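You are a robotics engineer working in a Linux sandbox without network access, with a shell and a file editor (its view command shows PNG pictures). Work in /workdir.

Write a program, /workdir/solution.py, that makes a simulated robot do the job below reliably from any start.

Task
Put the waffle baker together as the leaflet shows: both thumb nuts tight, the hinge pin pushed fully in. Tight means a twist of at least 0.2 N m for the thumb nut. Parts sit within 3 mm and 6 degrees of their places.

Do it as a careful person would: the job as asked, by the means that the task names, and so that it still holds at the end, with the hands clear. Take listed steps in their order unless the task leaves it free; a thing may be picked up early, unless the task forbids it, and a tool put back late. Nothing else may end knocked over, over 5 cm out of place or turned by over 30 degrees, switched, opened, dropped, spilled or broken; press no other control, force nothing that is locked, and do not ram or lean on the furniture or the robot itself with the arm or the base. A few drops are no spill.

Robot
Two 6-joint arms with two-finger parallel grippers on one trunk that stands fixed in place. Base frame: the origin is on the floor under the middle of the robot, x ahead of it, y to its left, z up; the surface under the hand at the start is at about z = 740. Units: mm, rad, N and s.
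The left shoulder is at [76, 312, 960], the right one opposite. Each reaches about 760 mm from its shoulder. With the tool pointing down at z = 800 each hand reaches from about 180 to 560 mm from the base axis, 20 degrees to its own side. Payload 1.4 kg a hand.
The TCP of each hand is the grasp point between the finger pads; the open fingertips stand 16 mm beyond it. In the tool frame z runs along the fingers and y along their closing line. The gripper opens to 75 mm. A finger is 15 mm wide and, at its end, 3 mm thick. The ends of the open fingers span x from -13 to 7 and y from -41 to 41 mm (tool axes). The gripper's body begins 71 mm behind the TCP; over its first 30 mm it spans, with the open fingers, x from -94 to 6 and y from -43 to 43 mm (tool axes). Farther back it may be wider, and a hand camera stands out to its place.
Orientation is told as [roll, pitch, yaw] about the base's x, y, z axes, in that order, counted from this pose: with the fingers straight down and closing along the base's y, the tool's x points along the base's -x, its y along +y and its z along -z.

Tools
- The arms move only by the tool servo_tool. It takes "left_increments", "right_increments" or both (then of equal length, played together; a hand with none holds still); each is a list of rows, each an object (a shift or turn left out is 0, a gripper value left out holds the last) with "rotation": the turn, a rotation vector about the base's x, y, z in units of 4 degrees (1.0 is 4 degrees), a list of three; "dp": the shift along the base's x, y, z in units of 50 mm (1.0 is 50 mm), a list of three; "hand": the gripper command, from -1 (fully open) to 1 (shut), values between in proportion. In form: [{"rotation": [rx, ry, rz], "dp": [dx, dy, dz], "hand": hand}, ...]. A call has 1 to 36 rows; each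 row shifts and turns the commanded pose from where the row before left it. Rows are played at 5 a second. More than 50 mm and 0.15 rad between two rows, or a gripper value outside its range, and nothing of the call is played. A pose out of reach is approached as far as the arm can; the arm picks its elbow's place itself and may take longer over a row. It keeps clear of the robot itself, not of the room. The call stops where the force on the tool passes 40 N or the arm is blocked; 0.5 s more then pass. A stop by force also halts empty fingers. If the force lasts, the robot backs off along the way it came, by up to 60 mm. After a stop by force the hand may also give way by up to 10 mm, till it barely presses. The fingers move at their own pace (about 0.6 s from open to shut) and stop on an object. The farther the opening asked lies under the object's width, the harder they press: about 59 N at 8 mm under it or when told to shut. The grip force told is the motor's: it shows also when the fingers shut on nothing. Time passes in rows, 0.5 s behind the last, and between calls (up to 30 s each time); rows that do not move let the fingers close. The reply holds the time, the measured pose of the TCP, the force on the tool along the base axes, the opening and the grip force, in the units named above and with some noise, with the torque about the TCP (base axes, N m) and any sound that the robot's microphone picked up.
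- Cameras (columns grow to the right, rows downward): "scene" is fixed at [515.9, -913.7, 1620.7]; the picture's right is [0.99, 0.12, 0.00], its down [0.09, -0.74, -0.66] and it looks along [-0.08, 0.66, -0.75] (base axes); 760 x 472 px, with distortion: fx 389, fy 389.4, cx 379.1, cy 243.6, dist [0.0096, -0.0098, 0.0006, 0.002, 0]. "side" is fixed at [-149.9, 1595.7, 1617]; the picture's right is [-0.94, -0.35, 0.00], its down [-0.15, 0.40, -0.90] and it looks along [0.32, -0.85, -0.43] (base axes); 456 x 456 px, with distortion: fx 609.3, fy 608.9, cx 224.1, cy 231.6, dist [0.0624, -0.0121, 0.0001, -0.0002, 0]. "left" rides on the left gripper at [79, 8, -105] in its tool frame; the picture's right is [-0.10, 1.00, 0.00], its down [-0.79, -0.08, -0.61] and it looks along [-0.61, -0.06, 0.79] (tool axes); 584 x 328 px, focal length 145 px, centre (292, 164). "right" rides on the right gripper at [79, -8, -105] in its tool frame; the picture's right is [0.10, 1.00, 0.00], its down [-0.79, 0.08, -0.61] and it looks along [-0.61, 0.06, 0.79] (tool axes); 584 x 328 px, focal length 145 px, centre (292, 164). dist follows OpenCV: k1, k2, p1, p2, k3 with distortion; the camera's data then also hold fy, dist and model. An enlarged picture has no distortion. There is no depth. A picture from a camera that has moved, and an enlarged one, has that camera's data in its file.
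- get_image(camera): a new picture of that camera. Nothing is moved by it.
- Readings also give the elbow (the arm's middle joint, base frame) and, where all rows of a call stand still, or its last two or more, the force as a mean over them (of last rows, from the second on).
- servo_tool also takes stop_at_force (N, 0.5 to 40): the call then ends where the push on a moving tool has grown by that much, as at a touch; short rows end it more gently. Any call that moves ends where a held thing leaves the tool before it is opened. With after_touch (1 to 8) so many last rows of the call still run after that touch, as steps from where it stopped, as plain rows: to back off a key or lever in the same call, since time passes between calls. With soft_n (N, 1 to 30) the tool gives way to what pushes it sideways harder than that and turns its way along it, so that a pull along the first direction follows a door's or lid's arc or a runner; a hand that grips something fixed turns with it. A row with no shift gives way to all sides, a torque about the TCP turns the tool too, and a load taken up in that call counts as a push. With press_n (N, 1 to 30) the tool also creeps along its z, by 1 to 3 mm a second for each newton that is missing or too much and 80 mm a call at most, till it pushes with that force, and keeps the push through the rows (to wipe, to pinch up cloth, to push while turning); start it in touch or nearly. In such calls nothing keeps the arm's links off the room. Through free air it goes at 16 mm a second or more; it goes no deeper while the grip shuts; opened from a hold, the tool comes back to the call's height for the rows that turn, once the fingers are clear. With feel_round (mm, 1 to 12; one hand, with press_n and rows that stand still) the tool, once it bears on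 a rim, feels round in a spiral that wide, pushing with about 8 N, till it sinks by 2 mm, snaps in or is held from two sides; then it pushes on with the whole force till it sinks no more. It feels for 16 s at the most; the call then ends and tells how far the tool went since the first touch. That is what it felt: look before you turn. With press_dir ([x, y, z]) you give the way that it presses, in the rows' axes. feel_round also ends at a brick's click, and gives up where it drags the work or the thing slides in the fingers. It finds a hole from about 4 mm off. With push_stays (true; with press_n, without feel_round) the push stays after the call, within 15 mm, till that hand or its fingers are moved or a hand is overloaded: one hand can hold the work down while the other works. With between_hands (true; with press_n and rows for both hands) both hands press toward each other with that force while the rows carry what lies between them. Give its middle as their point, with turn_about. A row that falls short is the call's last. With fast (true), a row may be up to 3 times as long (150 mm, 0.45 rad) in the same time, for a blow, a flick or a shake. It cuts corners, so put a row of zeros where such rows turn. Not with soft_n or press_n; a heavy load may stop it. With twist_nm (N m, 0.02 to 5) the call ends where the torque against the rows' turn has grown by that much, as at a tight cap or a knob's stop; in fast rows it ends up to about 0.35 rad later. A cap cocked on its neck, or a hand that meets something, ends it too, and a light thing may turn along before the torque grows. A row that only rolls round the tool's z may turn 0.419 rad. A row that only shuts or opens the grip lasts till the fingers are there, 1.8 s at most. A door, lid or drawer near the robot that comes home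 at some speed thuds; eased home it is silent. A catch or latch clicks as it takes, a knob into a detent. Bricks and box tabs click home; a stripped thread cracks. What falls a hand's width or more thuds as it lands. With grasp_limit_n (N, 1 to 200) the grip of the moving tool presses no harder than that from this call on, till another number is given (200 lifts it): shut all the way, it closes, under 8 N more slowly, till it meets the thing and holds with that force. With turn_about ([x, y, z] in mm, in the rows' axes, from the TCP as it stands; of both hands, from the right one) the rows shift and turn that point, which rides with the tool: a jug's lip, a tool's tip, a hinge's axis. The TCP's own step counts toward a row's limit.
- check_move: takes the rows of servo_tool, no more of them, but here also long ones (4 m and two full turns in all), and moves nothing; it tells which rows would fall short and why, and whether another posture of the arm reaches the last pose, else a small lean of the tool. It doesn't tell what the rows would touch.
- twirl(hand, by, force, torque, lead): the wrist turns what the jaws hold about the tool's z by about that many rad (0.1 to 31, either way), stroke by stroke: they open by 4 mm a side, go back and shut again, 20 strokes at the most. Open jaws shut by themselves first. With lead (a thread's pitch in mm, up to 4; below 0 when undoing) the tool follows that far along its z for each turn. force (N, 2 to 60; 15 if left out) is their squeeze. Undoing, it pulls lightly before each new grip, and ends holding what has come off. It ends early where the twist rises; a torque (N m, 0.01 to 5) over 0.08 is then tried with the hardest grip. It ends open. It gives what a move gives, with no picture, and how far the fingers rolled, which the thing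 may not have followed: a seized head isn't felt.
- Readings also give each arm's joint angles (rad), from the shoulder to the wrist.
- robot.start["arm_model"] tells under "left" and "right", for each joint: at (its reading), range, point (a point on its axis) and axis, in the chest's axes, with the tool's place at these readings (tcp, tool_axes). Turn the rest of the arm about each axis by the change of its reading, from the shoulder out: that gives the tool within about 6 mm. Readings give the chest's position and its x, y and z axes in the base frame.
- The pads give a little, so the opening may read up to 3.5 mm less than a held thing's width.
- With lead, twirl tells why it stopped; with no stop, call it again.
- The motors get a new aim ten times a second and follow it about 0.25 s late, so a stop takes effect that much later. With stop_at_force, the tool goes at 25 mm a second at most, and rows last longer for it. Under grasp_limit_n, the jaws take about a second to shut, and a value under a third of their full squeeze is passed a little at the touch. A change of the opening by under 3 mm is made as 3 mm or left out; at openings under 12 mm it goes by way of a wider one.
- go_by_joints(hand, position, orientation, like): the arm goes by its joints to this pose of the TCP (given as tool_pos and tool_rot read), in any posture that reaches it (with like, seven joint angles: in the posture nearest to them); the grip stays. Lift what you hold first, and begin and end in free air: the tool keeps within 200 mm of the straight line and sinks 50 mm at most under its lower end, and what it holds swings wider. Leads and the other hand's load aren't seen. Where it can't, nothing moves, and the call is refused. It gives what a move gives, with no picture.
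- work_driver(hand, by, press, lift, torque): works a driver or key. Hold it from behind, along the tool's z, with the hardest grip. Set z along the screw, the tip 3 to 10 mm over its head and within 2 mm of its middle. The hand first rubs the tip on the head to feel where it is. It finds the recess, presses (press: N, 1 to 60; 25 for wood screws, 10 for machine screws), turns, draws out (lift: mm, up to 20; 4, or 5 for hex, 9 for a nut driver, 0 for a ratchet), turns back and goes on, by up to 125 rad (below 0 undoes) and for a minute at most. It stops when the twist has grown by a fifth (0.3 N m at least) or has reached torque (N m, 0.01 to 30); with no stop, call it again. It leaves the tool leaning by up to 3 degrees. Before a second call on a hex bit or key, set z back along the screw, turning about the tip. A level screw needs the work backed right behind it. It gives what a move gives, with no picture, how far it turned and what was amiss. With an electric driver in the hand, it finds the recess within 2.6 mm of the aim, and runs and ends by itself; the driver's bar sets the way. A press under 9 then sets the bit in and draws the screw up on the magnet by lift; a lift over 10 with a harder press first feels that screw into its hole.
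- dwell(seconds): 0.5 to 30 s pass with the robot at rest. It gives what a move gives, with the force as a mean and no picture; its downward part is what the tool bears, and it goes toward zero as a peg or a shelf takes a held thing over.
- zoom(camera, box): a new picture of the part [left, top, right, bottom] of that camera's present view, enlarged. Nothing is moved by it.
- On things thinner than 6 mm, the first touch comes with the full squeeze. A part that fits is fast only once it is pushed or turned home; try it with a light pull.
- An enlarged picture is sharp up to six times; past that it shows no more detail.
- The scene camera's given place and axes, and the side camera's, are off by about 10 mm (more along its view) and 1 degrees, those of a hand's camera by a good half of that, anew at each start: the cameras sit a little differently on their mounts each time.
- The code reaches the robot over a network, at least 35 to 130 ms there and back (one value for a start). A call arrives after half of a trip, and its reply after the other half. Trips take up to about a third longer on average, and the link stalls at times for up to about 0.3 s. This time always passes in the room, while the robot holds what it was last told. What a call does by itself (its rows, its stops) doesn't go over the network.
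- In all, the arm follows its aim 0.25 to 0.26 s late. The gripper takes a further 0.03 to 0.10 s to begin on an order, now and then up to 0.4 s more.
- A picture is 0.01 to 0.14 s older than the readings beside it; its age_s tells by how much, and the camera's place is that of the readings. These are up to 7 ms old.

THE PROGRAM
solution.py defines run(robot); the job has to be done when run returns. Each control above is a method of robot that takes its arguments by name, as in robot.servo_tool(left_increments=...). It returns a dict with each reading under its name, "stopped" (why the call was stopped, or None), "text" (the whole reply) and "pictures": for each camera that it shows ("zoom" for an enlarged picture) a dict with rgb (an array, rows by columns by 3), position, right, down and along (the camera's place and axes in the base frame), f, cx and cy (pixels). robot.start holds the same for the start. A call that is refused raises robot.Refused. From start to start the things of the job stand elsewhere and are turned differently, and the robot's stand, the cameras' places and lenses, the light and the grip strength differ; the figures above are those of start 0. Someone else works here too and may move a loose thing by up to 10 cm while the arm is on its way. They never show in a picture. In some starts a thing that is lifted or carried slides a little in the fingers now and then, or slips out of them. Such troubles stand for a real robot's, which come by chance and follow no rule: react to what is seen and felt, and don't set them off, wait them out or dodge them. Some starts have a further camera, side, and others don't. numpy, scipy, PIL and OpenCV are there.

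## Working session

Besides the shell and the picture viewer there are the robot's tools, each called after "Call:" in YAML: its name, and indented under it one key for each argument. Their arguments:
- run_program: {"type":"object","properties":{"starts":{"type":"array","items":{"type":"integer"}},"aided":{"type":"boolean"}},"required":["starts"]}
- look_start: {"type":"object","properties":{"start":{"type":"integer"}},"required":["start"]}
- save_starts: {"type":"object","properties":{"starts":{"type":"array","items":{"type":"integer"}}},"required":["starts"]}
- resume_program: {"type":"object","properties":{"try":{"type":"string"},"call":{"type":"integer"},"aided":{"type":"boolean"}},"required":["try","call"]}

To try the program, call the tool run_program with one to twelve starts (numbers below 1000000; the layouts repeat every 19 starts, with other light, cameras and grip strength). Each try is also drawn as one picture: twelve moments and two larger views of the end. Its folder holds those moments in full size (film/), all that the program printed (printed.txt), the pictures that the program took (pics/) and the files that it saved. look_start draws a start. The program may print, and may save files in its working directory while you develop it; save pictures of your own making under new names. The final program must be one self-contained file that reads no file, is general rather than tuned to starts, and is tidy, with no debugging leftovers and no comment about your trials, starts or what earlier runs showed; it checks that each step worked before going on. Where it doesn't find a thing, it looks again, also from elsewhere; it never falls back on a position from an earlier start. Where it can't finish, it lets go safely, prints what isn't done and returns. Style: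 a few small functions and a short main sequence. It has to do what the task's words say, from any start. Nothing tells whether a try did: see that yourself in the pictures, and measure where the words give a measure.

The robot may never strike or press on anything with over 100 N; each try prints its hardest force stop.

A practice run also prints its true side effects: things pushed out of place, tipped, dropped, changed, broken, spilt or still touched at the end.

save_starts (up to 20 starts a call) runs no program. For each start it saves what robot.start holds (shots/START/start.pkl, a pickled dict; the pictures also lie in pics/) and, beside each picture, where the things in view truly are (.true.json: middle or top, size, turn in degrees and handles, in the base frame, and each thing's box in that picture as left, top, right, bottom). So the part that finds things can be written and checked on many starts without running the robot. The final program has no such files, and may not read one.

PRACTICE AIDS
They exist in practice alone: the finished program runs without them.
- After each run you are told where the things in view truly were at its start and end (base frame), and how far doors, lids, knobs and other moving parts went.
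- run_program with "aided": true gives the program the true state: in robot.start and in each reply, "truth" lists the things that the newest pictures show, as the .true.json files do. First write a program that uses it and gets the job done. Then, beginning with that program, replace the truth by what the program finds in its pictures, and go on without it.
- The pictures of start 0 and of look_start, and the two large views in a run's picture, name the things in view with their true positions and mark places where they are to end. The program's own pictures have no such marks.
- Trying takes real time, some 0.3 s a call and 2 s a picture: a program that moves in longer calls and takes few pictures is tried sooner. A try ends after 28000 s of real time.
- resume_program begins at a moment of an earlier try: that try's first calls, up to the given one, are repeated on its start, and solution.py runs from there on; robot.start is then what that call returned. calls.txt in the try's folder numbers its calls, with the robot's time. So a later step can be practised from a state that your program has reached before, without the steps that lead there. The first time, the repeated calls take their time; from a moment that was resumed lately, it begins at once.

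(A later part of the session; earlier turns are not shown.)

```bash
cd /workdir && cat src/60*.py src/70*.py src/75*.py
```

```text
# ---------------------------------------------------------------- looking for the parts

SMALL = ('nut', 'pin')


def resting(x, y, yaw, name):
    """The pose of a part that lies on the table."""
    place = shift(x, y, TABLE) @ turn(Z, yaw)
    return place @ shift(z=9.5) @ turn(Y, 5 * DEG) if name == 'pin' else place


def slide(view, camera, part, places, reach):
    """Slides the part over the table round each of the places. Gives where it matches best for each, the best first."""
    step, blur = (2.5, 1.5) if part.name in SMALL else (4, 3)
    shifts, found = np.array(list(itertools.product(*[np.arange(-reach, reach + 1, step)] * 2, [0]))), []
    for place in places:
        guess, own = inv(camera) @ place, shifts @ place[:3, :3]
        points, normals = view.edges(part.shape, guess)
        if view.shows(part.shape, guess) > 0.6:
            some = slice(None, None, len(points) // 160 + 1)
            merit = view.agreement(guess, points[some], normals[some], np.c_[own, 0 * own], blur)
            merit = merit + 0.6 * view.contrast(part.shape, guess, own)
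            found.append((merit.max(), shift(*shifts[merit.argmax()]) @ place))
    return [place for _, place in sorted(found, key=lambda entry: -entry[0])]


def distinct(places, count):
    kept = []
    for place in places:
        if len(kept) < count and all(norm(apply(place, 40 * X) - apply(other, 40 * X)) > 20 for other in kept):
            kept.append(place)
    return kept


def candidates(view, camera, part, cells, others=()):
    """Where in these cells of the table the part may lie: (quality, pose), the best first."""
    yaws, found = np.arange(0, 360, 360 if part.name in ('nut', 'ring') else 6) * DEG, []
    peaks = slide(view, camera, part, [resting(*cell, yaw, part.name) for cell in cells
                                       for yaw in yaws[::10 if part.name == 'pin' else 60]], 30)
    for other in others:
        peaks = [peak for peak in peaks if other.shape.distance(apply(inv(other.pose), [*peak[:2, 3], TABLE + 12])) > 2]
    for peak in distinct([shift(*peak[:3, 3]) for peak in peaks], 4):
        for place in distinct(slide(view, camera, part, [resting(*peak[:2, 3], yaw, part.name) for yaw in yaws], 16), 2):
            quality, seen, _ = fit(view, part.shape, inv(camera) @ place, np.diag(doubt((5, 5, 10), 4) ** 2))
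            whole = view.shows(part.shape, seen) > (0.95 if part.name in SMALL else 0.6)
            if whole and view.contrast(part.shape, seen, np.zeros((1, 3))) > 0.15:
                found.append((quality, resting(*place[:2, 3], heading(camera @ seen), part.name)))
    return sorted(found, key=lambda entry: -entry[0])


class Bench:
    """The robot's arms and the parts, as far as they are known."""

    def __init__(self, robot):
        self.belief = Belief()
        self.left, self.right = self.arms = [Arm(robot, self.belief, side) for side in ('left', 'right')]
        self.left.other, self.right.other = self.right, self.left
        shapes = [('base', base_shape()), ('board', board_shape()), ('ring', ring_shape()), ('grid', grid_shape()),
                  ('lid', lid_shape()), ('pin', pin_shape()), ('nut', nut_shape()), ('nut', nut_shape())]
        self.parts = [Part(self.belief, *entry) for entry in shapes]
        self.base, self.board, self.ring, self.grid, self.lid, self.pin, *self.nuts = self.parts
        self.fingers = Part(self.belief, 'fingers', None)

    def others(self, *parts):
        return [part for part in self.parts if part.known and part not in parts]

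    def baker(self, *but):
        """The base and what is mounted on it."""
        return [part for part in self.others(*but) if self.base in (part, part.holder)]


def observe(bench, arm, view, part):
    """Fits a part in a picture, near where it is thought to be, and learns from it. Tells whether it is there."""
    def in_camera():
        return inv(arm.camera) @ part.pose

    others = [(other.shape, inv(arm.camera) @ other.pose) for other in bench.others(part)]
    spread = bench.belief.spread(in_camera) + view.bias(part.shape, in_camera(), others)
    quality, place, left = fit(view, part.shape, in_camera(), spread, others)
    if part in bench.others(bench.base) and part.holder in (arm, None):
        slid = doubt(5, 10) if part.held else doubt((8, 8, 1), (1, 1, 6))
        wider = fit(view, part.shape, in_camera(), spread + np.diag(slid ** 2), others)
        if wider[0] > max(quality, SEEN) + 0.05:
            part.loosen(slid)
            spread, (quality, place, left) = spread + np.diag(slid ** 2), wider
    if quality > SEEN:
        bench.belief.learn(in_camera, spread, place, left)
    return quality > SEEN


def around(points, margin):
    return (np.reshape(points, (-1, 1, 3)) + margin * np.r_[np.eye(3), -np.eye(3)]).reshape(-1, 3)


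def look(bench, arm, *parts, at=None):
    """One picture of these parts, or of these points. Gives the parts that were seen."""
    if at is None:
        at = around(np.concatenate([apply(part.pose, part.shape.edges[:, :3]) for part in parts]), 12)
    view = arm.snap(at)
    parts = sorted(parts, key=lambda part: (part.held, -len(view.edges(part.shape, inv(arm.camera) @ part.pose)[0])))
    return [part for part in parts if observe(bench, arm, view, part)]


def calibrate(bench, arm):
    """The outline of the fingers tells where the camera sits on the hand."""
    bench.fingers.expect(arm.pose, doubt(0.7, 0.7), arm)
    for width in (75, 35):
        arm.grip(width)
        bench.fingers.shape = finger_shape(arm.width)
        view = arm.snap(around(apply(arm.pose, bench.fingers.shape.edges[:, :3]), 4), masked=False)
        observe(bench, arm, view, bench.fingers)


# ---------------------------------------------------------------- moving through free air

def hand_spheres(width):
    """Points with radii that cover the fingers, the gripper's body, the wrist and the camera."""
    rows = [np.linspace([*corners[a], 0], [*corners[b], 0], 6) for corners in fingers(width)
            for a, b in ((0, 1), (1, 2), (3, 4), (4, 5), (3, 6), (0, 9), (5, 8), (4, 9))]
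    rows += [np.linspace([x, -36, -79, 9], [x, 36, -79, 9], 5) for x in (-1, -30, -58, -87)]
    rows += [np.linspace([-44, 0, -115, 36], [-44, 0, -230, 45], 4), np.linspace([10, 0, -125, 12], [88, 0, -116, 24], 4)]
    return np.concatenate(rows)


def part_spheres(part, place=np.eye(4)):
    edges = part.shape.edges[::len(part.shape.edges) // 80 + 1]
    return np.c_[apply(place, edges[:, :3]), abs(edges[:, 9])]


def body_shape():
    """The slab that the arms stand on."""
    shape = Shape()
    shape.box((-80, -455, 805), (178, 455, 885))
    for y in (-300, 300):
        shape.rod((60, y, 885), 140, 65)
    return shape


def clearance(bench, places, spheres, skip=None):
    """For each pose of the spheres, how far they stay from things, and how far above the table."""
    points = spheres[:, :3] @ np.swapaxes(places[..., :3, :3], -1, -2) + places[..., None, :3, 3]
    free = body_shape().distance(points)
    for part in bench.others(skip):
        if not part.held:
            own = apply(inv(part.pose), points)
            near = (abs(own) < abs(part.shape.edges[:, :3]).max(0) + 60).all(-1)
            free[near] = np.minimum(free[near], part.shape.distance(own[near]))
    if bench.base.known:
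        x, y, z = np.moveaxis(apply(inv(bench.base.pose), points), -1, 0)
        from_leaflet = np.max([0.82 * (134 - x) + 0.57 * z, abs(y) - 320, abs(z - 155) - 120], 0)
        free = np.minimum(free, from_leaflet)
    return (free - spheres[:, 3]).min(-1), (points[..., 2] - spheres[:, 3]).min(-1) - TABLE


def travel(bench, arm, target, width=None):
    """Up, across as low as is safe, and down to a pose in free air."""
    start, load = arm.pose, [part for part in bench.others() if part.holder is arm]
    spheres = np.concatenate([hand_spheres(max(arm.width, width or 0)), *(part_spheres(p, inv(start) @ p.pose) for p in load)])
    lowest = 15 if load and load[0].name in SMALL else 65
    for height in min(start[2, 3], target[2, 3]) + np.arange(0, 260, 10):
        ends = [arm.posture_for(shift(z=max(height - end[2, 3], 0)) @ end) for end in (start, target)]
        free, above = clearance(bench, arm.sweep(*ends, fineness=2), spheres)
        if free.min() > 15 and above.min() > lowest:
            break
    stops = [arm.posture_for(start), *ends, arm.posture_for(target)]
    if arm.glide(*np.concatenate([arm.sweep(a, b)[1:] for a, b in zip(stops, stops[1:])]), pace=34, width=width):
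        raise Trouble(f'the {arm.side} hand was stopped on its way')


def park(bench, arm):
    home = shift(300, 430 * arm.sign, 1000) @ turn(Z, 0.5 * arm.sign) @ turn(Y, -0.2) @ DOWN
    if norm(gap(arm.pose, home)[:3]) > 40:
        travel(bench, arm, home)


def vantage(bench, arm, spot, distance, swerve=0, lean=0):
    """A pose from which the camera sees the spot beside the fingers, leaning as nearly as asked as there is room for."""
    facing = np.arctan2(*(spot - arm.root)[1::-1]) + swerve * DEG
    tools = np.array([shift(*spot) @ turn(Z, facing) @ turn(Y, -degrees * DEG) @ DOWN @ shift(0.2 * far - 79, 0, 105 - far)
                      for far in (distance, distance + 60) for degrees in sorted(range(-30, 70, 5), key=lambda d: abs(d - lean))])
    hand = hand_spheres(40)
    own = apply(inv(arm.other.pose), [apply(tool, hand[:, :3]) for tool in tools])
    apart = (norm(own[:, :, None] - hand[:, :3], axis=-1) - hand[:, 3] - hand[:, 3:]).min((1, 2))
    ease = np.min([joint_room(postures(arm.root, tools)) / 0.2, clearance(bench, tools, hand)[0] / 25, apart / 70], 0)
    return tools[np.minimum(ease, 1).argmax()]


# ---------------------------------------------------------------- finding the parts

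def on_table(name):
    """How closely a lying part keeps to its guess. The small parts may lie on the board, or against it."""
    return {'nut': doubt((6, 6, 6), 0.5), 'pin': doubt(6, (0.5, 10, 8))}.get(name, doubt((10, 10, 0.3), (0.2, 0.2, 4)))


def spot_parts(bench, arm, spot, distance, parts, swerve=0):
    """Looks at the table round a spot, and notes which of the parts lie there."""
    park(bench, arm.other)
    travel(bench, arm, vantage(bench, arm, np.array(spot, float), distance, swerve), width=0)
    reach = 0.45 * distance
    cells = spot + np.array(list(itertools.product(*[np.arange(-300, 301, 60)] * 2, [0])))
    cells = cells[norm(cells - spot, axis=1) < reach + 30]
    view = arm.snap(spot + hoop(0.8 * reach, 0))
    for part in bench.others(*parts):
        if not part.holder and part.name not in SMALL and view.shows(part.shape, inv(arm.camera) @ part.pose) > 0.4:
            observe(bench, arm, view, part)
    for part in parts:
        part.anchor = part.holder = None
        taken = bench.others(part)
        for quality, place in candidates(view, arm.camera, part, cells[:, :2], taken)[:1]:
            part.expect(place, on_table(part.name))
            if quality < 0.33 or not observe(bench, arm, view, part):
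                part.anchor = None


def confirm(bench, arm, part, swerve=0):
    """Looks again, straight at the place where the part was last seen."""
    distance = {'base': 440, 'nut': 230, 'pin': 230}.get(part.name, 360)
    spot_parts(bench, arm, np.r_[part.pose[:2, 3], TABLE], distance, [part], swerve)
    return part.known


def survey(bench, arm, parts, swerve=0):
    """Looks over this arm's half of the table until the parts are found."""
    for x, y in ((530, 30), (500, 260), (520, 500), (300, 500), (290, 300), (320, 100), (640, 200), (640, 420), (420, 400), (430, 620)):
        missing = [part for part in parts if not part.known]
        if missing:
            spot_parts(bench, arm, (x, y * arm.sign, TABLE), 440, missing, swerve)
            for part in missing:
                if part.known:
                    confirm(bench, arm, part, swerve + 25)


def find(bench, part):
    """Finds a part anew: first round its last place, then all over the table, and then from other sides."""
    arms = sorted(bench.arms, key=lambda arm: norm(arm.root - part.pose[:3, 3]) if part.known else 0)
    if part.known and confirm(bench, arms[0], part):
        return
    for swerve, arm in itertools.product((0, -30), arms):
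        survey(bench, arm, [part], swerve)
    if not part.known:
        raise Trouble(f'the {part.name} is nowhere to be seen')
```

```bash
cd /workdir && cat src/80*.py src/85*.py src/88*.py dev/t8.py dev/debug.py
```

```text
# ---------------------------------------------------------------- choosing grasps and places

PAD = np.array([(x, 0, z) for x in range(-60, 8) for z in range(-20, 17) if z < 23.5 + 1.1 * x and z < 15.3 + 0.11 * x]
               + [(-13, 0, 16)])


def pinch(lean, depth):
    """The tool, closing along y and leaning toward x, with the origin between its pads and its tips this far below."""
    tool = turn(Y, -lean * DEG) @ DOWN
    pad = apply(tool, PAD)
    level = pad[:, 2].min() + depth
    return shift(-pad[abs(pad[:, 2] - level) < 1.5, 0].mean(), 0, -level) @ tool


def spins(step, axis=Z):
    return np.array([turn(axis, degrees * DEG) for degrees in range(0, 360, step)])


class Grasps:
    """Ways to hold a part: poses of the tool in its frame, how thick it is there, and how wide to open."""

    def __init__(self, places, leans, depth, thickness, opening, best_lean=10):
        pinches = [pinch(lean, depth) for lean in leans]
        self.tools = np.array([place @ tool for place in places for tool in pinches])
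        self.costs = np.tile((np.subtract(leans, best_lean) / 60) ** 2, len(places))
        self.thickness, self.opening = thickness, opening


class Seat:
    """Where a part belongs on the base, and how it gets there.

    It comes in along `way`, is guided over the last `depth` mm, and must have its `marks` in line within `play` by then.
    """

    def __init__(self, goals, way, depth, marks, play, wiggle=0):
        self.goals, self.way, self.depth, self.marks, self.play, self.wiggle = goals, way, depth, marks, play, wiggle

    def before(self, distance):
        return shift(*-distance * self.way)


GRASPS = {
    'ring': [Grasps([spin @ shift(0, 85.5, 13) @ flip for spin in spins(15) for flip in spins(180)], range(0, 41, 10), 8.5, 3, 20)],
    'grid': [Grasps([spin @ shift(x, 0, 13) for spin in spins(90) for x in (-19, 14)], range(0, 41, 10), 3, 3.4, 7.5)],
    'lid': [Grasps(shift(6, 0, 54) @ spins(180), range(-10, 41, 5), 10, 18.5, 40)],
    'nut': [Grasps(spins(15) @ shift(z=13), range(-40, 51, 5), 8, 26, 42)],
    'pin': [Grasps(shift(-4) @ spins(180), range(-40, 51, 5), 6.5, 17, 29, best_lean=40),
            Grasps([shift(-1) @ turn(X, roll * DEG) @ flip for roll in (-30, -20, -10, 10, 20, 30) for flip in spins(180)],
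                   range(-20, 51, 10), 5, 17, 25),
            Grasps(shift(26) @ spins(180), range(-10, 41, 10), 4.5, 7, 16)],
}
RING_SEAT = Seat(shift(z=22) @ spins(15), -Z, 28, hoop(87, 0, 4), 2)
GRID_SEAT = Seat(shift(z=50) @ spins(180), -Z, 24, STUDS * [1, 1, 0], 0.9)
NUT_SEATS = [Seat(shift(0, y, 66) @ spins(15), -Z, 8, np.zeros((1, 3)), 0.6, wiggle=20 * DEG) for y in STUDS[:, 1]]
LID_SEAT = Seat(shift(z=63) @ spins(360), -Z, 21, np.r_[hoop(75, 0, 4), [[100, 0, 15]]], 1)
PIN_SEAT = Seat(shift(*HINGE - 11 * Y) @ turn(Z, np.pi / 2) @ spins(5, X), Y, 56, np.array([0 * X, PIN_TIP]), 1)


def strain(bench, arm, tools, part, width):
    """A cost for each pose of the tool: it grows near the joints' limits and near things, and is infinite beyond."""
    room = joint_room(postures(arm.root, tools) - arm.errors)
    cost = np.interp(room, [0.03, 0.12, 0.3, 1], [2, 0.6, 0.1, 0], left=np.inf)
    free, above = clearance(bench, tools[cost < np.inf], hand_spheres(width), part)
    cost[cost < np.inf] += (np.interp(free, [-4, 1, 4, 12], [6, 2, 0.3, 0], left=np.inf)
                            + np.interp(above, [-4, 1], [2, 0], left=np.inf))
    return cost


def free_places(bench, part):
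    """Poses on the table where the part can be put down for a new grasp, and a cost for each."""
    step = 50 if part.name in SMALL else 70
    spots = [part.pose[:2, 3], *itertools.product(range(270, 560, step), range(-420, 421, step))]
    yaws = np.arange(0, 360, 360 if part.name in ('nut', 'ring') else 30) * DEG
    places = np.array([resting(*spot, yaw, part.name) for spot in spots for yaw in yaws])
    cost = np.interp(clearance(bench, places, part_spheres(part), part)[0], [12, 50], [0.3, 0], left=np.inf)
    cost += sum(norm(places[:, :3, 3] - end.pose[:3, 3], axis=1) for end in (part, bench.base)) / 3000
    return places[cost < np.inf], cost[cost < np.inf]


class Route:
    """The cheapest way to bring a part to its seat, with up to two stops on the table to change hands or grasp."""

    def __init__(self, bench, part, seat):
        self.bench, self.part, self.seat = bench, part, seat
        self.stops, stop_costs = free_places(bench, part)
        holds = list(itertools.product(bench.arms, GRASPS[part.name]))
        here, at_stops, at_seat = (np.hstack(costs) for costs in zip(*(
            (self.lying(arm, grasps.tools, grasps, part.pose[None])[0], self.lying(arm, grasps.tools, grasps, self.stops),
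             self.seating(arm, grasps.tools, grasps).min(0)) for arm, grasps in holds)))
        holding = np.hstack([0.7 + grasps.costs for _, grasps in holds])
        onward = holding + at_seat
        for _ in range(2):
            self.after_stops = stop_costs + (at_stops + onward).min(1)
            onward = holding + np.minimum(at_seat, (at_stops + self.after_stops[:, None]).min(0))
        if (here + onward).min() == np.inf:
            raise Trouble(f'the {part.name} is out of reach')
        choices = [(arm, grasps, tool) for arm, grasps in holds for tool in grasps.tools]
        self.arm, self.grasps, self.grasp = choices[(here + onward).argmin()]

    def lying(self, arm, tools, grasps, places):
        tools = places[:, None] @ tools
        can_lift = joint_room(postures(arm.root, shift(z=50) @ tools) - arm.errors) > 0.03
        return np.where(can_lift, strain(self.bench, arm, tools, self.part, grasps.opening), np.inf)

    def seating(self, arm, tools, grasps):
        seat = self.seat
        places = [seat.before(seat.depth + 15) @ seat.goals, *(seat.goals @ turn(Z, a) for a in {seat.wiggle, -seat.wiggle})]
        return strain(self.bench, arm, (self.bench.base.pose @ places)[:, :, None] @ tools, self.part, grasps.thickness + 4).max(0)

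    def next_place(self):
        """For the part as it now lies in the hand: (goal on the base, None) or (None, stop on the table)."""
        hold = (inv(self.part.pose) @ self.arm.pose)[None]
        goals = self.seating(self.arm, hold, self.grasps)[:, 0]
        stops = self.lying(self.arm, hold, self.grasps, self.stops)[:, 0] + np.minimum(self.after_stops, 99)
        return (self.seat.goals[goals.argmin()] if goals.min() < stops.min() else None), self.stops[stops.argmin()]


# ---------------------------------------------------------------- handling the parts

def tool_for(part, place):
    """Where the hand must be for the part that it holds to be at this place."""
    return place @ inv(part.pose) @ part.holder.pose


def gripped(arm, grasps):
    return max(grasps.thickness - 4, 0.8) < arm.width < grasps.thickness + 3


def take(bench, arm, part, grasps, grasp):
    park(bench, arm.other)
    travel(bench, arm, shift(z=45) @ part.pose @ grasp, grasps.opening)
    for height in (24, 20):
        if not look(bench, arm, part):
            raise Trouble(f'the {part.name} is not where it was')
        arm.settle(shift(z=height) @ part.pose @ grasp)
    arm.nudge(gap(arm.pose, part.pose @ grasp), pace=5, stop_at_force=20)
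    arm.grip(0)
    if not gripped(arm, grasps):
        arm.grip(grasps.opening)
        arm.rise(40)
        raise Trouble(f'the fingers have missed the {part.name}')
    part.expect(part.pose, doubt(2, 3), arm)
    arm.rise(25)
    check_hold(bench, arm, part)


def check_hold(bench, arm, part):
    if arm.width < 0.8 or not look(bench, arm, part):
        raise Trouble(f'the {part.name} has slipped')


def release(arm, part, width, holder=None):
    """Takes the load off the fingers, opens them and draws them back."""
    arm.play([arm.pose, width])
    part.expect(part.pose, doubt(2, 2), holder)
    arm.glide(shift(z=25) @ arm.commanded @ shift(z=-5), shift(z=45) @ arm.commanded @ shift(z=-15))


def put_down(bench, arm, part, place, opening):
    travel(bench, arm, tool_for(part, shift(z=25) @ place))
    look(bench, arm, part)
    arm.settle(tool_for(part, shift(z=10) @ place), within=1.5)
    arm.nudge(gap(arm.pose, tool_for(part, shift(z=-3) @ place)), pace=4, stop_at_force=20)
    release(arm, part, opening)
    look(bench, arm, part)


def misfit(bench, part, seat, goal):
    """How far the part has yet to go along its way in, and how far its marks are out of line."""
    errors = apply(inv(bench.base.pose) @ part.pose, seat.marks) - apply(goal, seat.marks)
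    return -(errors @ seat.way).mean(), norm(np.cross(errors, seat.way), axis=1).max()


def post_observer(bench, arm, part, seat):
    """Brings the free hand's camera to the seat, and takes stock of the baker with both cameras."""
    spot = apply(bench.base.pose @ seat.goals[0], seat.marks).mean(0)
    travel(bench, arm.other, vantage(bench, arm.other, spot, 290, lean=55 if part.name == 'nut' else 35), width=0)
    for mounted in bench.baker(part):
        mounted.loosen(doubt((0.7, 0.7, 0.1), (0.05, 0.05, 0.4)))
    if not any([look(bench, eye, *bench.baker(part)) for eye in (arm, arm.other)]):
        raise Trouble('the base is not where it was')


def watch(bench, arm, part, seat):
    """Sees from two sides how the part stands to the baker."""
    part.loosen(doubt(0.4, 0.4))
    seen = [look(bench, eye, *bench.baker(part), part, at=around(apply(part.pose, seat.marks), 30)) for eye in (arm, arm.other)]
    if part not in seen[0] + seen[1]:
        raise Trouble(f'the {part.name} is not to be seen at its seat')


def insert(bench, arm, part, seat, goal):
    """Steers the part into its seat by sight, step by step, and backs off where it catches."""
    travel(bench, arm, tool_for(part, bench.base.pose @ seat.before(seat.depth + 15) @ goal))
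    check_hold(bench, arm, part)
    post_observer(bench, arm, part, seat)
    for count in range(40):
        watch(bench, arm, part, seat)
        distance, miss = misfit(bench, part, seat, goal)
        way = bench.base.pose[:3, :3] @ seat.way
        pressed = gap(arm.pose, arm.commanded)[:3] @ way
        say('INS', count, 'd', distance, 'miss', miss, 'pressed', pressed, arm.force)
        inside = distance < seat.depth - 1.2
        if distance < 0.5 or distance < 1.5 and pressed > 2:
            return
        if pressed > (7 if part.name != 'pin' else 25):
            wanted = seat.depth + 3
        elif inside:
            wanted = max(distance - seat.depth / 3, -2)
            goal = goal @ turn(Z, seat.wiggle * (-1) ** count)
        else:
            wanted = seat.depth + 2 + min(miss, 8) if miss > seat.play else min(distance - 2.5, seat.depth + 3)
        step = gap(arm.pose, tool_for(part, bench.base.pose @ seat.before(distance) @ goal))
        arm.nudge(0.7 * step + np.r_[(distance - wanted) * way, 0, 0, 0], pace=20 if inside and seat.wiggle else 4)
    raise Trouble(f'the {part.name} does not go in')


def mount(bench, part, seat):
    for _ in range(4):
        route = Route(bench, part, seat)
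        arm, grasps = route.arm, route.grasps
        say('ROUTE', part.name, arm.side, e6(route.grasp @ DOWN))
        take(bench, arm, part, grasps, route.grasp)
        say('HELD', arm.width, e6(inv(part.pose) @ arm.pose @ inv(route.grasp)))
        goal, stop = route.next_place()
        if goal is None:
            say('STAGE', e6(stop))
            put_down(bench, arm, part, stop, grasps.opening)
            continue
        insert(bench, arm, part, seat, goal)
        release(arm, part, min(grasps.opening, grasps.thickness + 10), bench.base)
        watch(bench, arm, part, seat)
        distance, miss = misfit(bench, part, seat, goal)
        say('MOUNTED', part.name, distance, miss)
        return


# ---------------------------------------------------------------- tightening a nut

PITCH, NUT_DOWN = 1.0, 60.2


def nut_height(bench, nut):
    return (inv(bench.base.pose) @ nut.pose)[2, 3]


def widest_stroke(bench, nut, seat):
    """The arm that can turn the nut farthest at one go, and its poses through that turn with the nut right down."""
    centre, found = bench.base.pose @ shift(*seat.goals[0][:2, 3], NUT_DOWN + 13), []
    for arm, lean in itertools.product(bench.arms, range(0, 51, 5)):
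        tools = np.array([centre @ turn(Z, degrees * DEG) @ pinch(lean, 8) for degrees in range(168, -170, -7)])
        good = strain(bench, arm, np.array([tools, shift(z=8) @ tools]), nut, 38).max(0) < 0.8
        for ok, run in itertools.groupby(range(len(tools)), good.__getitem__):
            run = list(run)
            spare = max(len(run) - 20, 0) // 2
            found.append((ok * (min(len(run), 20) - lean / 12), arm, tools[run[spare:len(run) - spare]]))
    merit, arm, tools = max(found, key=lambda entry: entry[0])
    if merit <= 0:
        raise Trouble('there is no room to turn the nut')
    return arm, tools


def tighten(bench, nut, seat):
    """Turns the nut down, stroke by stroke, until it stands against a twist well over the one asked for."""
    arm, tools = widest_stroke(bench, nut, seat)
    say('STROKE', arm.side, len(tools), e6(tools[0] @ DOWN))
    park(bench, arm.other)
    travel(bench, arm, shift(z=30) @ tools[len(tools) // 2], width=38)
    look(bench, arm, *bench.baker())
    arm.glide(shift(z=nut_height(bench, nut) - NUT_DOWN) @ tools[len(tools) // 2], pace=6)
    advance, height, stops = PITCH * 7 * (len(tools) - 1) / 360, nut_height(bench, nut) - NUT_DOWN, 0
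    for count in range(int(9 / advance) + 4):
        stroke = list(shift(z=max(height - advance / 2, 0)) @ tools)
        now = np.argmin([norm(gap(arm.pose, tool)[3:]) for tool in stroke])
        if arm.play([38, *stroke[now::-1], 0]) or not gripped(arm, GRASPS['nut'][0]):
            raise Trouble('the fingers have missed the nut')
        stopped = arm.play(stroke[1:], twist_nm=0.5 if stops == 2 else 0.3)
        say('TURN', count, height, stopped, gap(stroke[0], arm.pose)[5] / DEG, arm.width, arm.torque * 100)
        if stops == 2:
            break
        stops = stops + 1 if stopped and 'torque' in (arm.reply['stopped'] or '') else 0
        height -= advance
        if stopped or count % 3 == 2:
            nut.loosen(doubt((0.1, 0.1, 1), 0.1))
            look(bench, arm, *bench.baker(), at=around(nut.pose[:3, 3], 30))
            height = nut_height(bench, nut) - NUT_DOWN
    release(arm, nut, 38, bench.base)
    if stops < 2 or height > 1.2:
        raise Trouble('the nut is not tight')

def main(robot):
    b=Bench(robot)
    for arm in b.arms: park(b,arm);calibrate(b,arm)
    survey(b,b.right,[b.base,b.lid,b.grid])
    survey(b,b.left,[b.ring,b.board,*b.nuts,b.pin])
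    say('FOUND',[p.name for p in b.parts if p.known])
    mount(b,b.ring,RING_SEAT);mount(b,b.grid,GRID_SEAT)
    for nut,seat in zip(sorted(b.nuts,key=lambda n:-n.pose[1,3]),NUT_SEATS): mount(b,nut,seat);tighten(b,nut,seat)
    mount(b,b.lid,LID_SEAT);mount(b,b.pin,PIN_SEAT)
    for arm in b.arms: park(b,arm)
run=wrap(main)


# ================================================================ development hooks (not in the final program)
import pickle, time, traceback, os
np.set_printoptions(precision=1, suppress=True, linewidth=200)
NAMES={'waffle baker base':'base','drip ring':'ring','waffle grid':'grid','waffle baker lid':'lid','hinge pin':'pin','thumb nut':'nut','small parts board':'board'}
MIDDLE=dict(base=(-16,0,44.5),ring=(0,0,10),grid=(0,0,9),lid=(16,0,30.5),pin=(28,0,0),nut=(0,0,9.5),fingers=(0,0,0),board=(0,0,8))
class DBG: fits=[]; n=0; truth=[]; q=0; t0=time.time(); clock=0; calls=0; bench=None; raw=[]
import re
LOG=open('log.txt','w')
def say(*a):
    t=' '.join(f'{x:.2f}' if isinstance(x,float) else str(x) for x in a);t=re.sub(r'-?0\.(?=[ \]])','0',re.sub(r' +',' ',t).replace('[ ','[')).replace(' ]',']');t=re.sub(r'(\d)\.(?=[ \]])',r'\1',t)
    LOG.write(f'c{DBG.calls} {t}\n');LOG.flush()
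_print=print
def print(*a): say('PRINT',*a);_print(*a)
class Spy:
    def __init__(s,r): s.r=r;s.start=r.start;s.Refused=r.Refused
    def __getattr__(s,k):
        def f(**kw):
            r=getattr(s.r,k)(**kw);DBG.calls+=1
            if k in('zoom','get_image'): DBG.truth=r.get('truth') or []
            DBG.clock=r.get('clock',DBG.clock)
            if r.get('stopped'): say('STOP',r['stopped'][:150])
            if 'short by' in r['text']: say('SHORT',[l for l in r['text'].split('\n') if 'short by' in l])
            if k=='servo_tool':
                for l in r['text'].split('\n'):
                    if l and not l.startswith(('left','right','chest','clock','stopped')): say('TEXT',l,[k for k in r if not k.startswith(('left','right','chest'))])
            return r
        return f
STATES={}
def keep():
    b=DBG.bench
    STATES[DBG.calls]=dict(mean=b.belief.mean.copy(),cov=b.belief.cov.copy(),parts=[(p.anchor,p.holder and (p.holder.side if p.held else 'base')) for p in b.parts],arms=[(a.aim,a.mount) for a in b.arms])
def restore(b,st):
    b.belief.mean[:]=st['mean'];b.belief.cov[:]=st['cov']
    for p,(a,h) in zip(b.parts,st['parts']): p.anchor=a;p.holder=h and getattr(b,h)
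    for a,v in zip(b.arms,st['arms']): a.aim,a.mount=v
_rows=Arm.rows
def rows(self,*a,**k): keep();return _rows(self,*a,**k)
Arm.rows=rows
_fit=fit
def fit(view,shape,guess,spread,others=()):
    r=_fit(view,shape,guess,spread,others);DBG.fits=DBG.fits[-1:]+[(r,guess,spread,others)];return r
_snap=Arm.snap
def snap(self,*a,**k):
    v=_snap(self,*a,**k);DBG.n+=1;v.no=DBG.n;v.im=np.ascontiguousarray(v.rgb[:,:,::-1]).copy();cv2.imwrite(f'o{v.no:03d}.jpg',v.im);return v
Arm.snap=snap
_View=View.__init__
def vinit(self,picture,hands): _View(self,picture,hands);self.args=({k:picture[k] for k in('rgb','f','cx','cy')},hands)
View.__init__=vinit
OBS=[]
def dots(view,shape,place,others,col):
    for p in view.pixels(apply(place,view.edges(shape,place,others)[0])): cv2.circle(view.im,tuple(np.round(p*16).astype(int)),16,col,-1,cv2.LINE_AA,4)
def e6(T): return np.r_[T[:3,3],Rotation.from_matrix(T[:3,:3]).as_euler('xyz',degrees=True)]
_observe=observe
def observe(bench,arm,view,part,*a,**k):
    DBG.fits=[];ok=_observe(bench,arm,view,part,*a,**k);wide=len(DBG.fits)>1 and DBG.fits[1][0][0]>max(DBG.fits[0][0][0],SEEN)+.05;(q,T,left),g,sp,oth=DBG.fits[int(wide)]
    OBS.append(dict(no=view.no,args=view.args,name=part.name,held=bool(part.holder),side=arm.side,q=q,T=T,g=g,sp=sp,cam=arm.camera,oth=[(p.name,w) for p,(_,w) in zip(bench.others(part),oth)]))
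    dots(view,part.shape,T,oth,((0,255,0) if not part.held else (255,255,0)) if ok else (0,0,255));cv2.imwrite(f'o{view.no:03d}.jpg',view.im)
    m=apply(part.pose,MIDDLE[part.name]);tr=[t for t in DBG.truth if NAMES.get(t['name'])==part.name];txt=''
    if tr:
        t=min(tr,key=lambda t:norm(t['centre']-m));txt=f"err {m-t['centre']} tilt {t['tilt']}"
    rel=inv(bench.base.pose)@part.pose if part.name not in('base','fingers') and bench.base.anchor is not None else part.pose
    say(f"o{view.no} {arm.side[0]} {part.name}{'*' if part.held else ''}{' WIDE' if wide else ''} q{q:.2f} n{len(view.edges(part.shape,T,oth)[0])} inn",log(inv(g)@T)*[1,1,1,57,57,57],'at',e6(rel),txt)
    return ok
_Bench=Bench.__init__
def binit(self,robot): _Bench(self,robot);DBG.bench=self
Bench.__init__=binit
def wrap(main):
    def run(robot):
        try: main(Spy(robot))
        except Exception: say(traceback.format_exc());_print('EXC',traceback.format_exc()[-150:])
        keep();pickle.dump(STATES,open('states.pkl','wb'));pickle.dump([dict(o,args=(dict(o['args'][0],rgb=None),o['args'][1])) for o in OBS],open('obs.pkl','wb'));say('cpu',round(time.process_time()),'real',round(time.time()-DBG.t0),'pics',DBG.n,'clock',DBG.clock)
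    return run
```

```bash
cd /workdir && cat sum.py && ls runs | tail -8 && python3 sum.py 024 | cut -c1-220 | head -150
```

```text
import sys,glob,re
# python3 sum.py 024  -> compact story of each run
for f in sorted(glob.glob(f'/workdir/runs/{sys.argv[1]}*/log.txt')):
    out=[];ins=[];turn=0
    for l in open(f):
        l=l.rstrip();w=l.split()
        if len(w)<2: continue
        if w[1]=='INS': ins.append(w);continue
        if w[1]=='TURN': turn+=1;continue
        if re.match(r'o\d+$',w[1]):
            if 'WIDE' in l: out.append(' '.join(w[1:6]))
            continue
        if ins: out.append(f'ins x{len(ins)} d{ins[-1][4]} m{ins[-1][6]} p{max(float(i[8]) for i in ins):.0f}');ins=[]
        if turn and w[1]!='STOP': out.append(f'turn x{turn}');turn=0
        if w[1]=='STOP' and 'torque' in l: continue
        if w[1] in('HELD','STAGE','FOUND'): continue
        if w[1]=='ROUTE': out.append(f'{w[0]} {w[2].upper()} {w[3][0]}');continue
        if w[1]=='STROKE': out.append(f'{w[0]} screw {w[2][0]}{w[3]}');continue
        if not re.match(r'c\d+$',w[0]):
            if 'Error' in l or 'Trouble' in l or 'Refused' in l: out.append(l[:150])
            continue
        out.append(' '.join(w[1:] if w[1]=='MOUNTED' else w)[:130])
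    print(f.split('/')[-2]+':',' | '.join(out))
020_start5
021_start5
022_start5
023_start0
024_start0
024_start1
024_start4
024_start6
024_start0: c42 RING l | ins x9 d0.14 m0.76 p0 | MOUNTED ring 0.09 0.66 | c86 GRID r | o50 r grid* WIDE q0.53 | ins x12 d0.10 m0.46 p-2 | MOUNTED grid 0.16 0.54 | c141 NUT l | c162 NUT l | ins x18 d0.46 m0.21 p2 | MOUNTE
024_start1: o6 r lid WIDE q0.48 | o23 l board WIDE q0.73 | c53 Traceback (most recent call last): | ValueError: matmul: Input operand 0 does not have enough dimensions (has 0, gufunc core with signature (n?,k),(k,m?)->(n
024_start4: o14 l board WIDE q0.76 | c38 RING l | o22 l ring* WIDE q0.46 | ins x10 d0.36 m0.93 p1 | MOUNTED ring 0.21 0.93 | c88 GRID r | o50 r grid* WIDE q0.55 | c104 STOP stopped in row 2 (right hand): the arm was bloc
024_start6: o14 l board WIDE q0.74 | c45 RING l | c54 STOP stopped in row 3 (left hand): the held thing left the tool; the commanded pose is now the measured one | c54 Traceback (most recent call last): |  raise Trouble(
```

```bash
cd /workdir && ls runs/024_start0 | head -20; ls runs/024_start0/film runs/024_start0/pics | head -30; grep -n -A30 'ROUTE lid' runs/024_start0/log.txt | cut -c1-250; tail -3 runs/024_start0/log.txt; sed -n 380,400p runs/024_start0/calls.txt | cut -c1-200
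```

```text
calls.txt
film
film.png
log.txt
o001.jpg
o002.jpg
o003.jpg
o004.jpg
o005.jpg
o006.jpg
o007.jpg
o008.jpg
o009.jpg
o010.jpg
o011.jpg
o012.jpg
o013.jpg
o014.jpg
o015.jpg
o016.jpg
runs/024_start0/film:
00_0s.png
01_26s.png
02_67s.png
03_93s.png
04_116s.png
05_150s.png
06_217s.png
07_270s.png
08_347s.png
09_436s.png
10_611s.png
11_712s.png

runs/024_start0/pics:
000_left.json
000_left.png
000_right.json
000_right.png
000_scene.json
000_scene.png
000_side.json
000_side.png
003_zoom.json
003_zoom.png
005_zoom.json
005_zoom.png
008_zoom.json
008_zoom.png
010_zoom.json
633:c381 ROUTE lid right [0.7 0 61.4 0 -30 0]
634-c383 o172 r lid q0.50 n172 inn [-2.1 -0.7 -0.1 0.2 0.1 0.2] at [-3.6 -250.7 -0.3 -0.3 0 90.7] err [3.1 3.9 0.4] tilt 0
635-c387 o173 r lid q0.45 n171 inn [-0.4 -0.1 0.7 0.1 -0.1 0.1] at [-3.5 -250.9 -0.3 -0.2 0 90.7] err [3.3 3.7 0.5] tilt 0
636-c393 o174 r lid* q0.46 n116 inn [1 0.4 -1.1 0.1 0.8 0.6] at [-6.2 -253 17.1 0.6 1.5 91.2] err [3.8 4.6 0.4] tilt 1
637-c393 HELD 19.80 [-0.9 -0.6 1.7 -0.4 -0.5 -0.7]
638-c394 STOP stopped in row 36 (right hand): the held thing left the tool; the commanded pose is now the measured one
639-c394 Traceback (most recent call last):
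640- File "solution.py", line 1275, in run
641- try: main(Spy(robot))
642- ~~~~^^^^^^^^^^^^
643- File "solution.py", line 1288, in main
644- mount(b,b.lid,LID_SEAT);mount(b,b.pin,PIN_SEAT)
645- ~~~~~^^^^^^^^^^^^^^^^^^
646- File "solution.py", line 1145, in mount
647- insert(bench, arm, part, seat, goal)
648- ~~~~~~^^^^^^^^^^^^^^^^^^^^^^^^^^^^^^
649- File "solution.py", line 1109, in insert
650- travel(bench, arm, tool_for(part, bench.base.pose @ seat.before(seat.depth + 15) @ goal))
651- ~~~~~~^^^^^^^^^^^^^^^^^^^^^^^^^^^^^^^^^^^^^^^^^^^^^^^^^^^^^^^^^^^^^^^^^^^^^^^^^^^^^^^^^^^
652- File "solution.py", line 839, in travel
653- raise Trouble(f'the {arm.side} hand was stopped on its way')
654-<run_path>.Trouble: the right hand was stopped on its way
655-
656-c394 cpu 66 real 781 pics 174 clock 712.40
<run_path>.Trouble: the right hand was stopped on its way

c394 cpu 66 real 781 pics 174 clock 712.40
380 690.0 s servo_tool
381 691.8 s servo_tool
382 695.2 s servo_tool
383 695.2 s zoom
384 696.4 s servo_tool
385 697.3 s servo_tool
386 698.1 s servo_tool
387 698.2 s zoom
388 699.1 s servo_tool
389 699.9 s servo_tool
390 701.3 s servo_tool
391 702.5 s servo_tool
392 703.6 s servo_tool
393 703.7 s zoom
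394 712.4 s servo_tool
```

```bash
cd /workdir && cut -c1-200 runs/024_start1/log.txt | head -50; echo; tail -25 runs/024_start4/log.txt | cut -c1-220; echo; tail -22 runs/024_start6/log.txt | cut -c1-220
```

```text
c3 o1 l fingers* q0.64 n82 inn [-0.1 1 -2.5 -0.2 0.3 0.4] at [300.6 429.5 1000.9 179.9 11.1 -151.8] 
c5 o2 l fingers* q0.52 n82 inn [0.3 0 -0.6 0 0.4 -0.1] at [300.3 430.2 1001 180 11 -151.7] 
c8 o3 r fingers* q0.52 n81 inn [2.7 4.7 1.3 0.1 -0.5 -0.2] at [300.3 -430.3 999.8 -179.9 11.7 151.6] 
c10 o4 r fingers* q0.44 n82 inn [0.4 0.1 -0.6 0 0.3 0.1] at [300.5 -431 999.8 -179.8 11.7 151.5] 
c12 o5 r lid q0.45 n239 inn [4.2 -2.9 12.2 -5.2 1.1 0.2] at [543 -116.1 740 -0.1 0.1 -176.6] err [6 15.9 0.5] tilt 0
c14 o6 r lid WIDE q0.48 n237 inn [0.1 -7.9 -3.1 -0.5 2.2 0.2] at [535.8 -125.4 739.7 -0.4 1.7 -177] err [-2 6.5 -0.3] tilt 0
c16 o7 r lid q0.46 n218 inn [-0.5 7.4 0.8 0.4 -0.3 -0.4] at [533.6 -126.9 739.8 -0.5 1.4 -176.2] err [-4.1 4.7 -0.1] tilt 0
c16 o7 r grid q0.57 n454 inn [-1.1 -1.6 3.8 0.5 -0.4 -0.2] at [577.4 -349.7 740 0.1 0 -64.9] err [1.3 5.3 0] tilt 0
c18 o8 r grid q0.58 n504 inn [-2 -0.9 -2 -0.2 0.4 0] at [569.9 -355.8 740 0 0.1 115.7] err [-6.2 -0.8 0] tilt 0
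c20 o9 r grid q0.51 n504 inn [-2.3 6.6 -2.3 0.5 0.4 -0.4] at [568.3 -355.8 740 -0.1 0.1 115.3] err [-7.8 -0.7 0] tilt 0
c22 o10 r grid q0.54 n216 inn [1.5 0.1 0.6 0.2 0.2 0.2] at [568.1 -355.3 740 0 0.1 115.2] err [-7.9 -0.3 0] tilt 0
c26 o12 r lid q0.39 n133 inn [0.6 -16.5 7 -1.3 -0.1 0.3] at [523.8 -125.5 740.5 -0.9 0.3 -177.6] err [-13.3 6.3 0.9] tilt 0
c28 o13 r grid q0.65 n357 inn [-0.1 -1.1 -0.7 -0.2 -0.2 -0.4] at [563.5 -354.3 740 0 0 114.6] err [-12.5 0.7 0] tilt 0
c28 o13 r lid q0.47 n135 inn [3.4 6.2 -1 0.5 -0.1 0] at [519.7 -128.1 740.4 -0.7 0.2 -178] err [-17.4 4 0.9] tilt 0
c30 o14 r grid q0.60 n443 inn [-1.9 2.1 -0.2 0.2 0.2 -0.2] at [560.7 -351.6 740 0 -0.1 114.2] err [-15.3 3.4 0] tilt 0
c32 o15 r grid q0.52 n295 inn [-2.1 2.3 -1.4 0.2 0.1 -0.2] at [560.7 -351.7 740 0 -0.1 114.3] err [-15.3 3.3 0] tilt 0
c32 o15 r lid q0.44 n154 inn [0.9 1 0.4 0 0 0] at [518.8 -128.3 740.4 -0.7 0.2 -178] err [-18.2 3.7 0.9] tilt 0
c37 o17 l lid q0.37 n136 inn [-33.7 16.6 15.9 2.1 2.5 0.3] at [520 -130.2 740.4 -0.7 0.2 -178.3] err [-17 1.9 0.8] tilt 0
c39 o18 l ring q0.58 n322 inn [-0.3 0.4 0.9 0.5 0.5 0.2] at [452.6 320.6 740 0.1 0.1 0] err [-15.4 0.6 0] tilt 0
c41 o19 l ring q0.57 n324 inn [-1.1 -0.9 1.5 0.3 0.1 0.1] at [455.2 321 740 0 0 0] err [-12.8 0.9 0] tilt 0
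c43 o20 l ring q0.58 n199 inn [0.1 -1.6 -0.4 0.1 0.2 0.1] at [456.6 320.4 740 0.1 0 0] err [-11.4 0.4 0] tilt 0
c43 o20 l nut q0.65 n71 inn [-0.4 0 0.2 -0.3 0.5 0] at [444 494.2 740.1 -0.1 0.1 -0.2] err [-7 2.2 -7.4] tilt 0
c43 o20 l pin q0.46 n87 inn [0.3 3.6 5.7 0.1 -1.8 -1.3] at [509.9 509.9 753.7 -0.1 3.2 -68] err [-13.6 -2 5.2] tilt 5
c45 o21 l nut q0.63 n70 inn [-1.9 -2.3 8.6 0 0.6 0] at [441.5 494.4 744.8 0 0.1 0] err [-9.5 2.4 -2.7] tilt 0
c47 o22 l pin q0.54 n82 inn [1.4 -1.8 4.1 0 1 0] at [513.7 512.2 752.3 0 6 -66] err [-9 0.8 2.4] tilt 5
c49 o23 l ring q0.52 n254 inn [-0.7 0.6 -4.6 0.1 0.4 0] at [457.8 320.8 740 0.1 0.1 0] err [-10.2 0.7 0] tilt 0
c49 o23 l board WIDE q0.73 n73 inn [11.2 -17.9 -5.2 2.7 -0.9 0] at [397.1 505.7 739 2.7 -0.9 94.1] err [-3.5 3.6 -1] tilt 0
c49 o23 l nut q0.54 n74 inn [-0.6 -0.4 3.1 0.8 -0.6 0] at [291.6 574.3 741.3 0.2 -0.1 0.1] err [-7.4 4.3 1.8] tilt 0
c51 o24 l ring q0.60 n138 inn [-0.2 -0.4 0.5 0.1 0.1 0] at [458.8 320.8 740.1 0.1 0.1 0] err [-9.2 0.8 0.1] tilt 0
c51 o24 l board q0.33 n80 inn [6.6 0.5 -3.1 -0.3 0 0.5] at [416.1 532 739.9 0 0 3.4] err [15.1 30.1 -0.1] tilt 0
c53 o25 l board q0.44 n52 inn [0.2 -2.1 0 -0.1 0.1 -0.2] at [416.7 531.7 739.9 0 0 3.3] err [15.7 29.7 -0.1] tilt 0
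c53 o25 l nut q0.63 n63 inn [-1.3 0.8 1.2 0.4 0 0] at [288.9 574.3 740.7 0.1 0 -0.2] err [-10.1 4.3 1.2] tilt 0
c53 FOUND ['board', 'ring', 'grid', 'lid', 'pin', 'nut', 'nut']
c53 Traceback (most recent call last):
 File "solution.py", line 1275, in run
 try: main(Spy(robot))
 ~~~~^^^^^^^^^^^^
 File "solution.py", line 1286, in main
 mount(b,b.ring,RING_SEAT);mount(b,b.grid,GRID_SEAT)
 ~~~~~^^^^^^^^^^^^^^^^^^^^
 File "solution.py", line 1135, in mount
 route = Route(bench, part, seat)
 File "solution.py", line 1000, in __init__
 self.stops, stop_costs = free_places(bench, part)
 ~~~~~~~~~~~^^^^^^^^^^^^^
 File "solution.py", line 991, in free_places
 cost += sum(norm(places[:, :3, 3] - end.pose[:3, 3], axis=1) for end in (part, bench.base)) / 3000
 ~~~^^^^^^^^^^^^^^^^^^^^^^^^^^^^^^^^^^^^^^^^^^^^^^^^^^^^^^^^^^^^^^^^^^^^^^^^^^^^^^^^
 File "solution.py", line 991, in <genexpr>
 cost += sum(norm(places[:, :3, 3] - end.pose[:3, 3], axis=1) for end in (part, bench.base)) / 3000

c100 HELD 3.50 [-0.3 0.1 -0.8 0 -0.3 -0.1]
c103 o50 r grid* WIDE q0.55 n395 inn [1.2 -0.2 -2.7 -0.7 -3.5 0.2] at [-83.8 -67.2 75 14.5 -21.4 178.8] err [10.8 -1.9 3.4] tilt 27
c104 STOP stopped in row 2 (right hand): the arm was blocked; the commanded pose is now the measured one
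c104 TEXT stops so far: 1 ['stopped', 'text', 'clock', 'stops so far', 'stopped in row 2 (right hand)', 'truth', 'pictures']
c104 Traceback (most recent call last):
 File "solution.py", line 1275, in run
 try: main(Spy(robot))
 ~~~~^^^^^^^^^^^^
 File "solution.py", line 1286, in main
 mount(b,b.ring,RING_SEAT);mount(b,b.grid,GRID_SEAT)
 ~~~~~^^^^^^^^^^^^^^^^^^^^
 File "solution.py", line 1145, in mount
 insert(bench, arm, part, seat, goal)
 ~~~~~~^^^^^^^^^^^^^^^^^^^^^^^^^^^^^^
 File "solution.py", line 1111, in insert
 post_observer(bench, arm, part, seat)
 ~~~~~~~~~~~~~^^^^^^^^^^^^^^^^^^^^^^^^
 File "solution.py", line 1092, in post_observer
 travel(bench, arm.other, vantage(bench, arm.other, spot, 290, lean=55 if part.name == 'nut' else 35), width=0)
 ~~~~~~^^^^^^^^^^^^^^^^^^^^^^^^^^^^^^^^^^^^^^^^^^^^^^^^^^^^^^^^^^^^^^^^^^^^^^^^^^^^^^^^^^^^^^^^^^^^^^^^^^^^^^^^
 File "solution.py", line 839, in travel
 raise Trouble(f'the {arm.side} hand was stopped on its way')
<run_path>.Trouble: the left hand was stopped on its way

c104 cpu 25 real 122 pics 50 clock 135.80

c45 ROUTE ring left [-27 -81.3 21.9 0 -30 -15]
c47 o22 l ring q0.56 n281 inn [-1.4 -7.5 4.9 -1.1 -0.5 0.1] at [-69.8 226.1 0.7 0 0 4] err [-10.2 5.5 0.2] tilt 0
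c50 o23 l ring q0.58 n274 inn [-1.4 -2.1 0.4 -0.2 0 -0.1] at [-70.1 226 0.7 0 0.1 4] err [-10.3 5.4 0.2] tilt 0
c54 STOP stopped in row 3 (left hand): the held thing left the tool; the commanded pose is now the measured one
c54 Traceback (most recent call last):
 File "solution.py", line 1275, in run
 try: main(Spy(robot))
 ~~~~^^^^^^^^^^^^
 File "solution.py", line 1286, in main
 mount(b,b.ring,RING_SEAT);mount(b,b.grid,GRID_SEAT)
 ~~~~~^^^^^^^^^^^^^^^^^^^^
 File "solution.py", line 1138, in mount
 take(bench, arm, part, grasps, route.grasp)
 ~~~~^^^^^^^^^^^^^^^^^^^^^^^^^^^^^^^^^^^^^^^
 File "solution.py", line 1059, in take
 check_hold(bench, arm, part)
 ~~~~~~~~~~^^^^^^^^^^^^^^^^^^
 File "solution.py", line 1064, in check_hold
 raise Trouble(f'the {part.name} has slipped')
<run_path>.Trouble: the ring has slipped

c54 cpu 19 real 71 pics 23 clock 87.80
```

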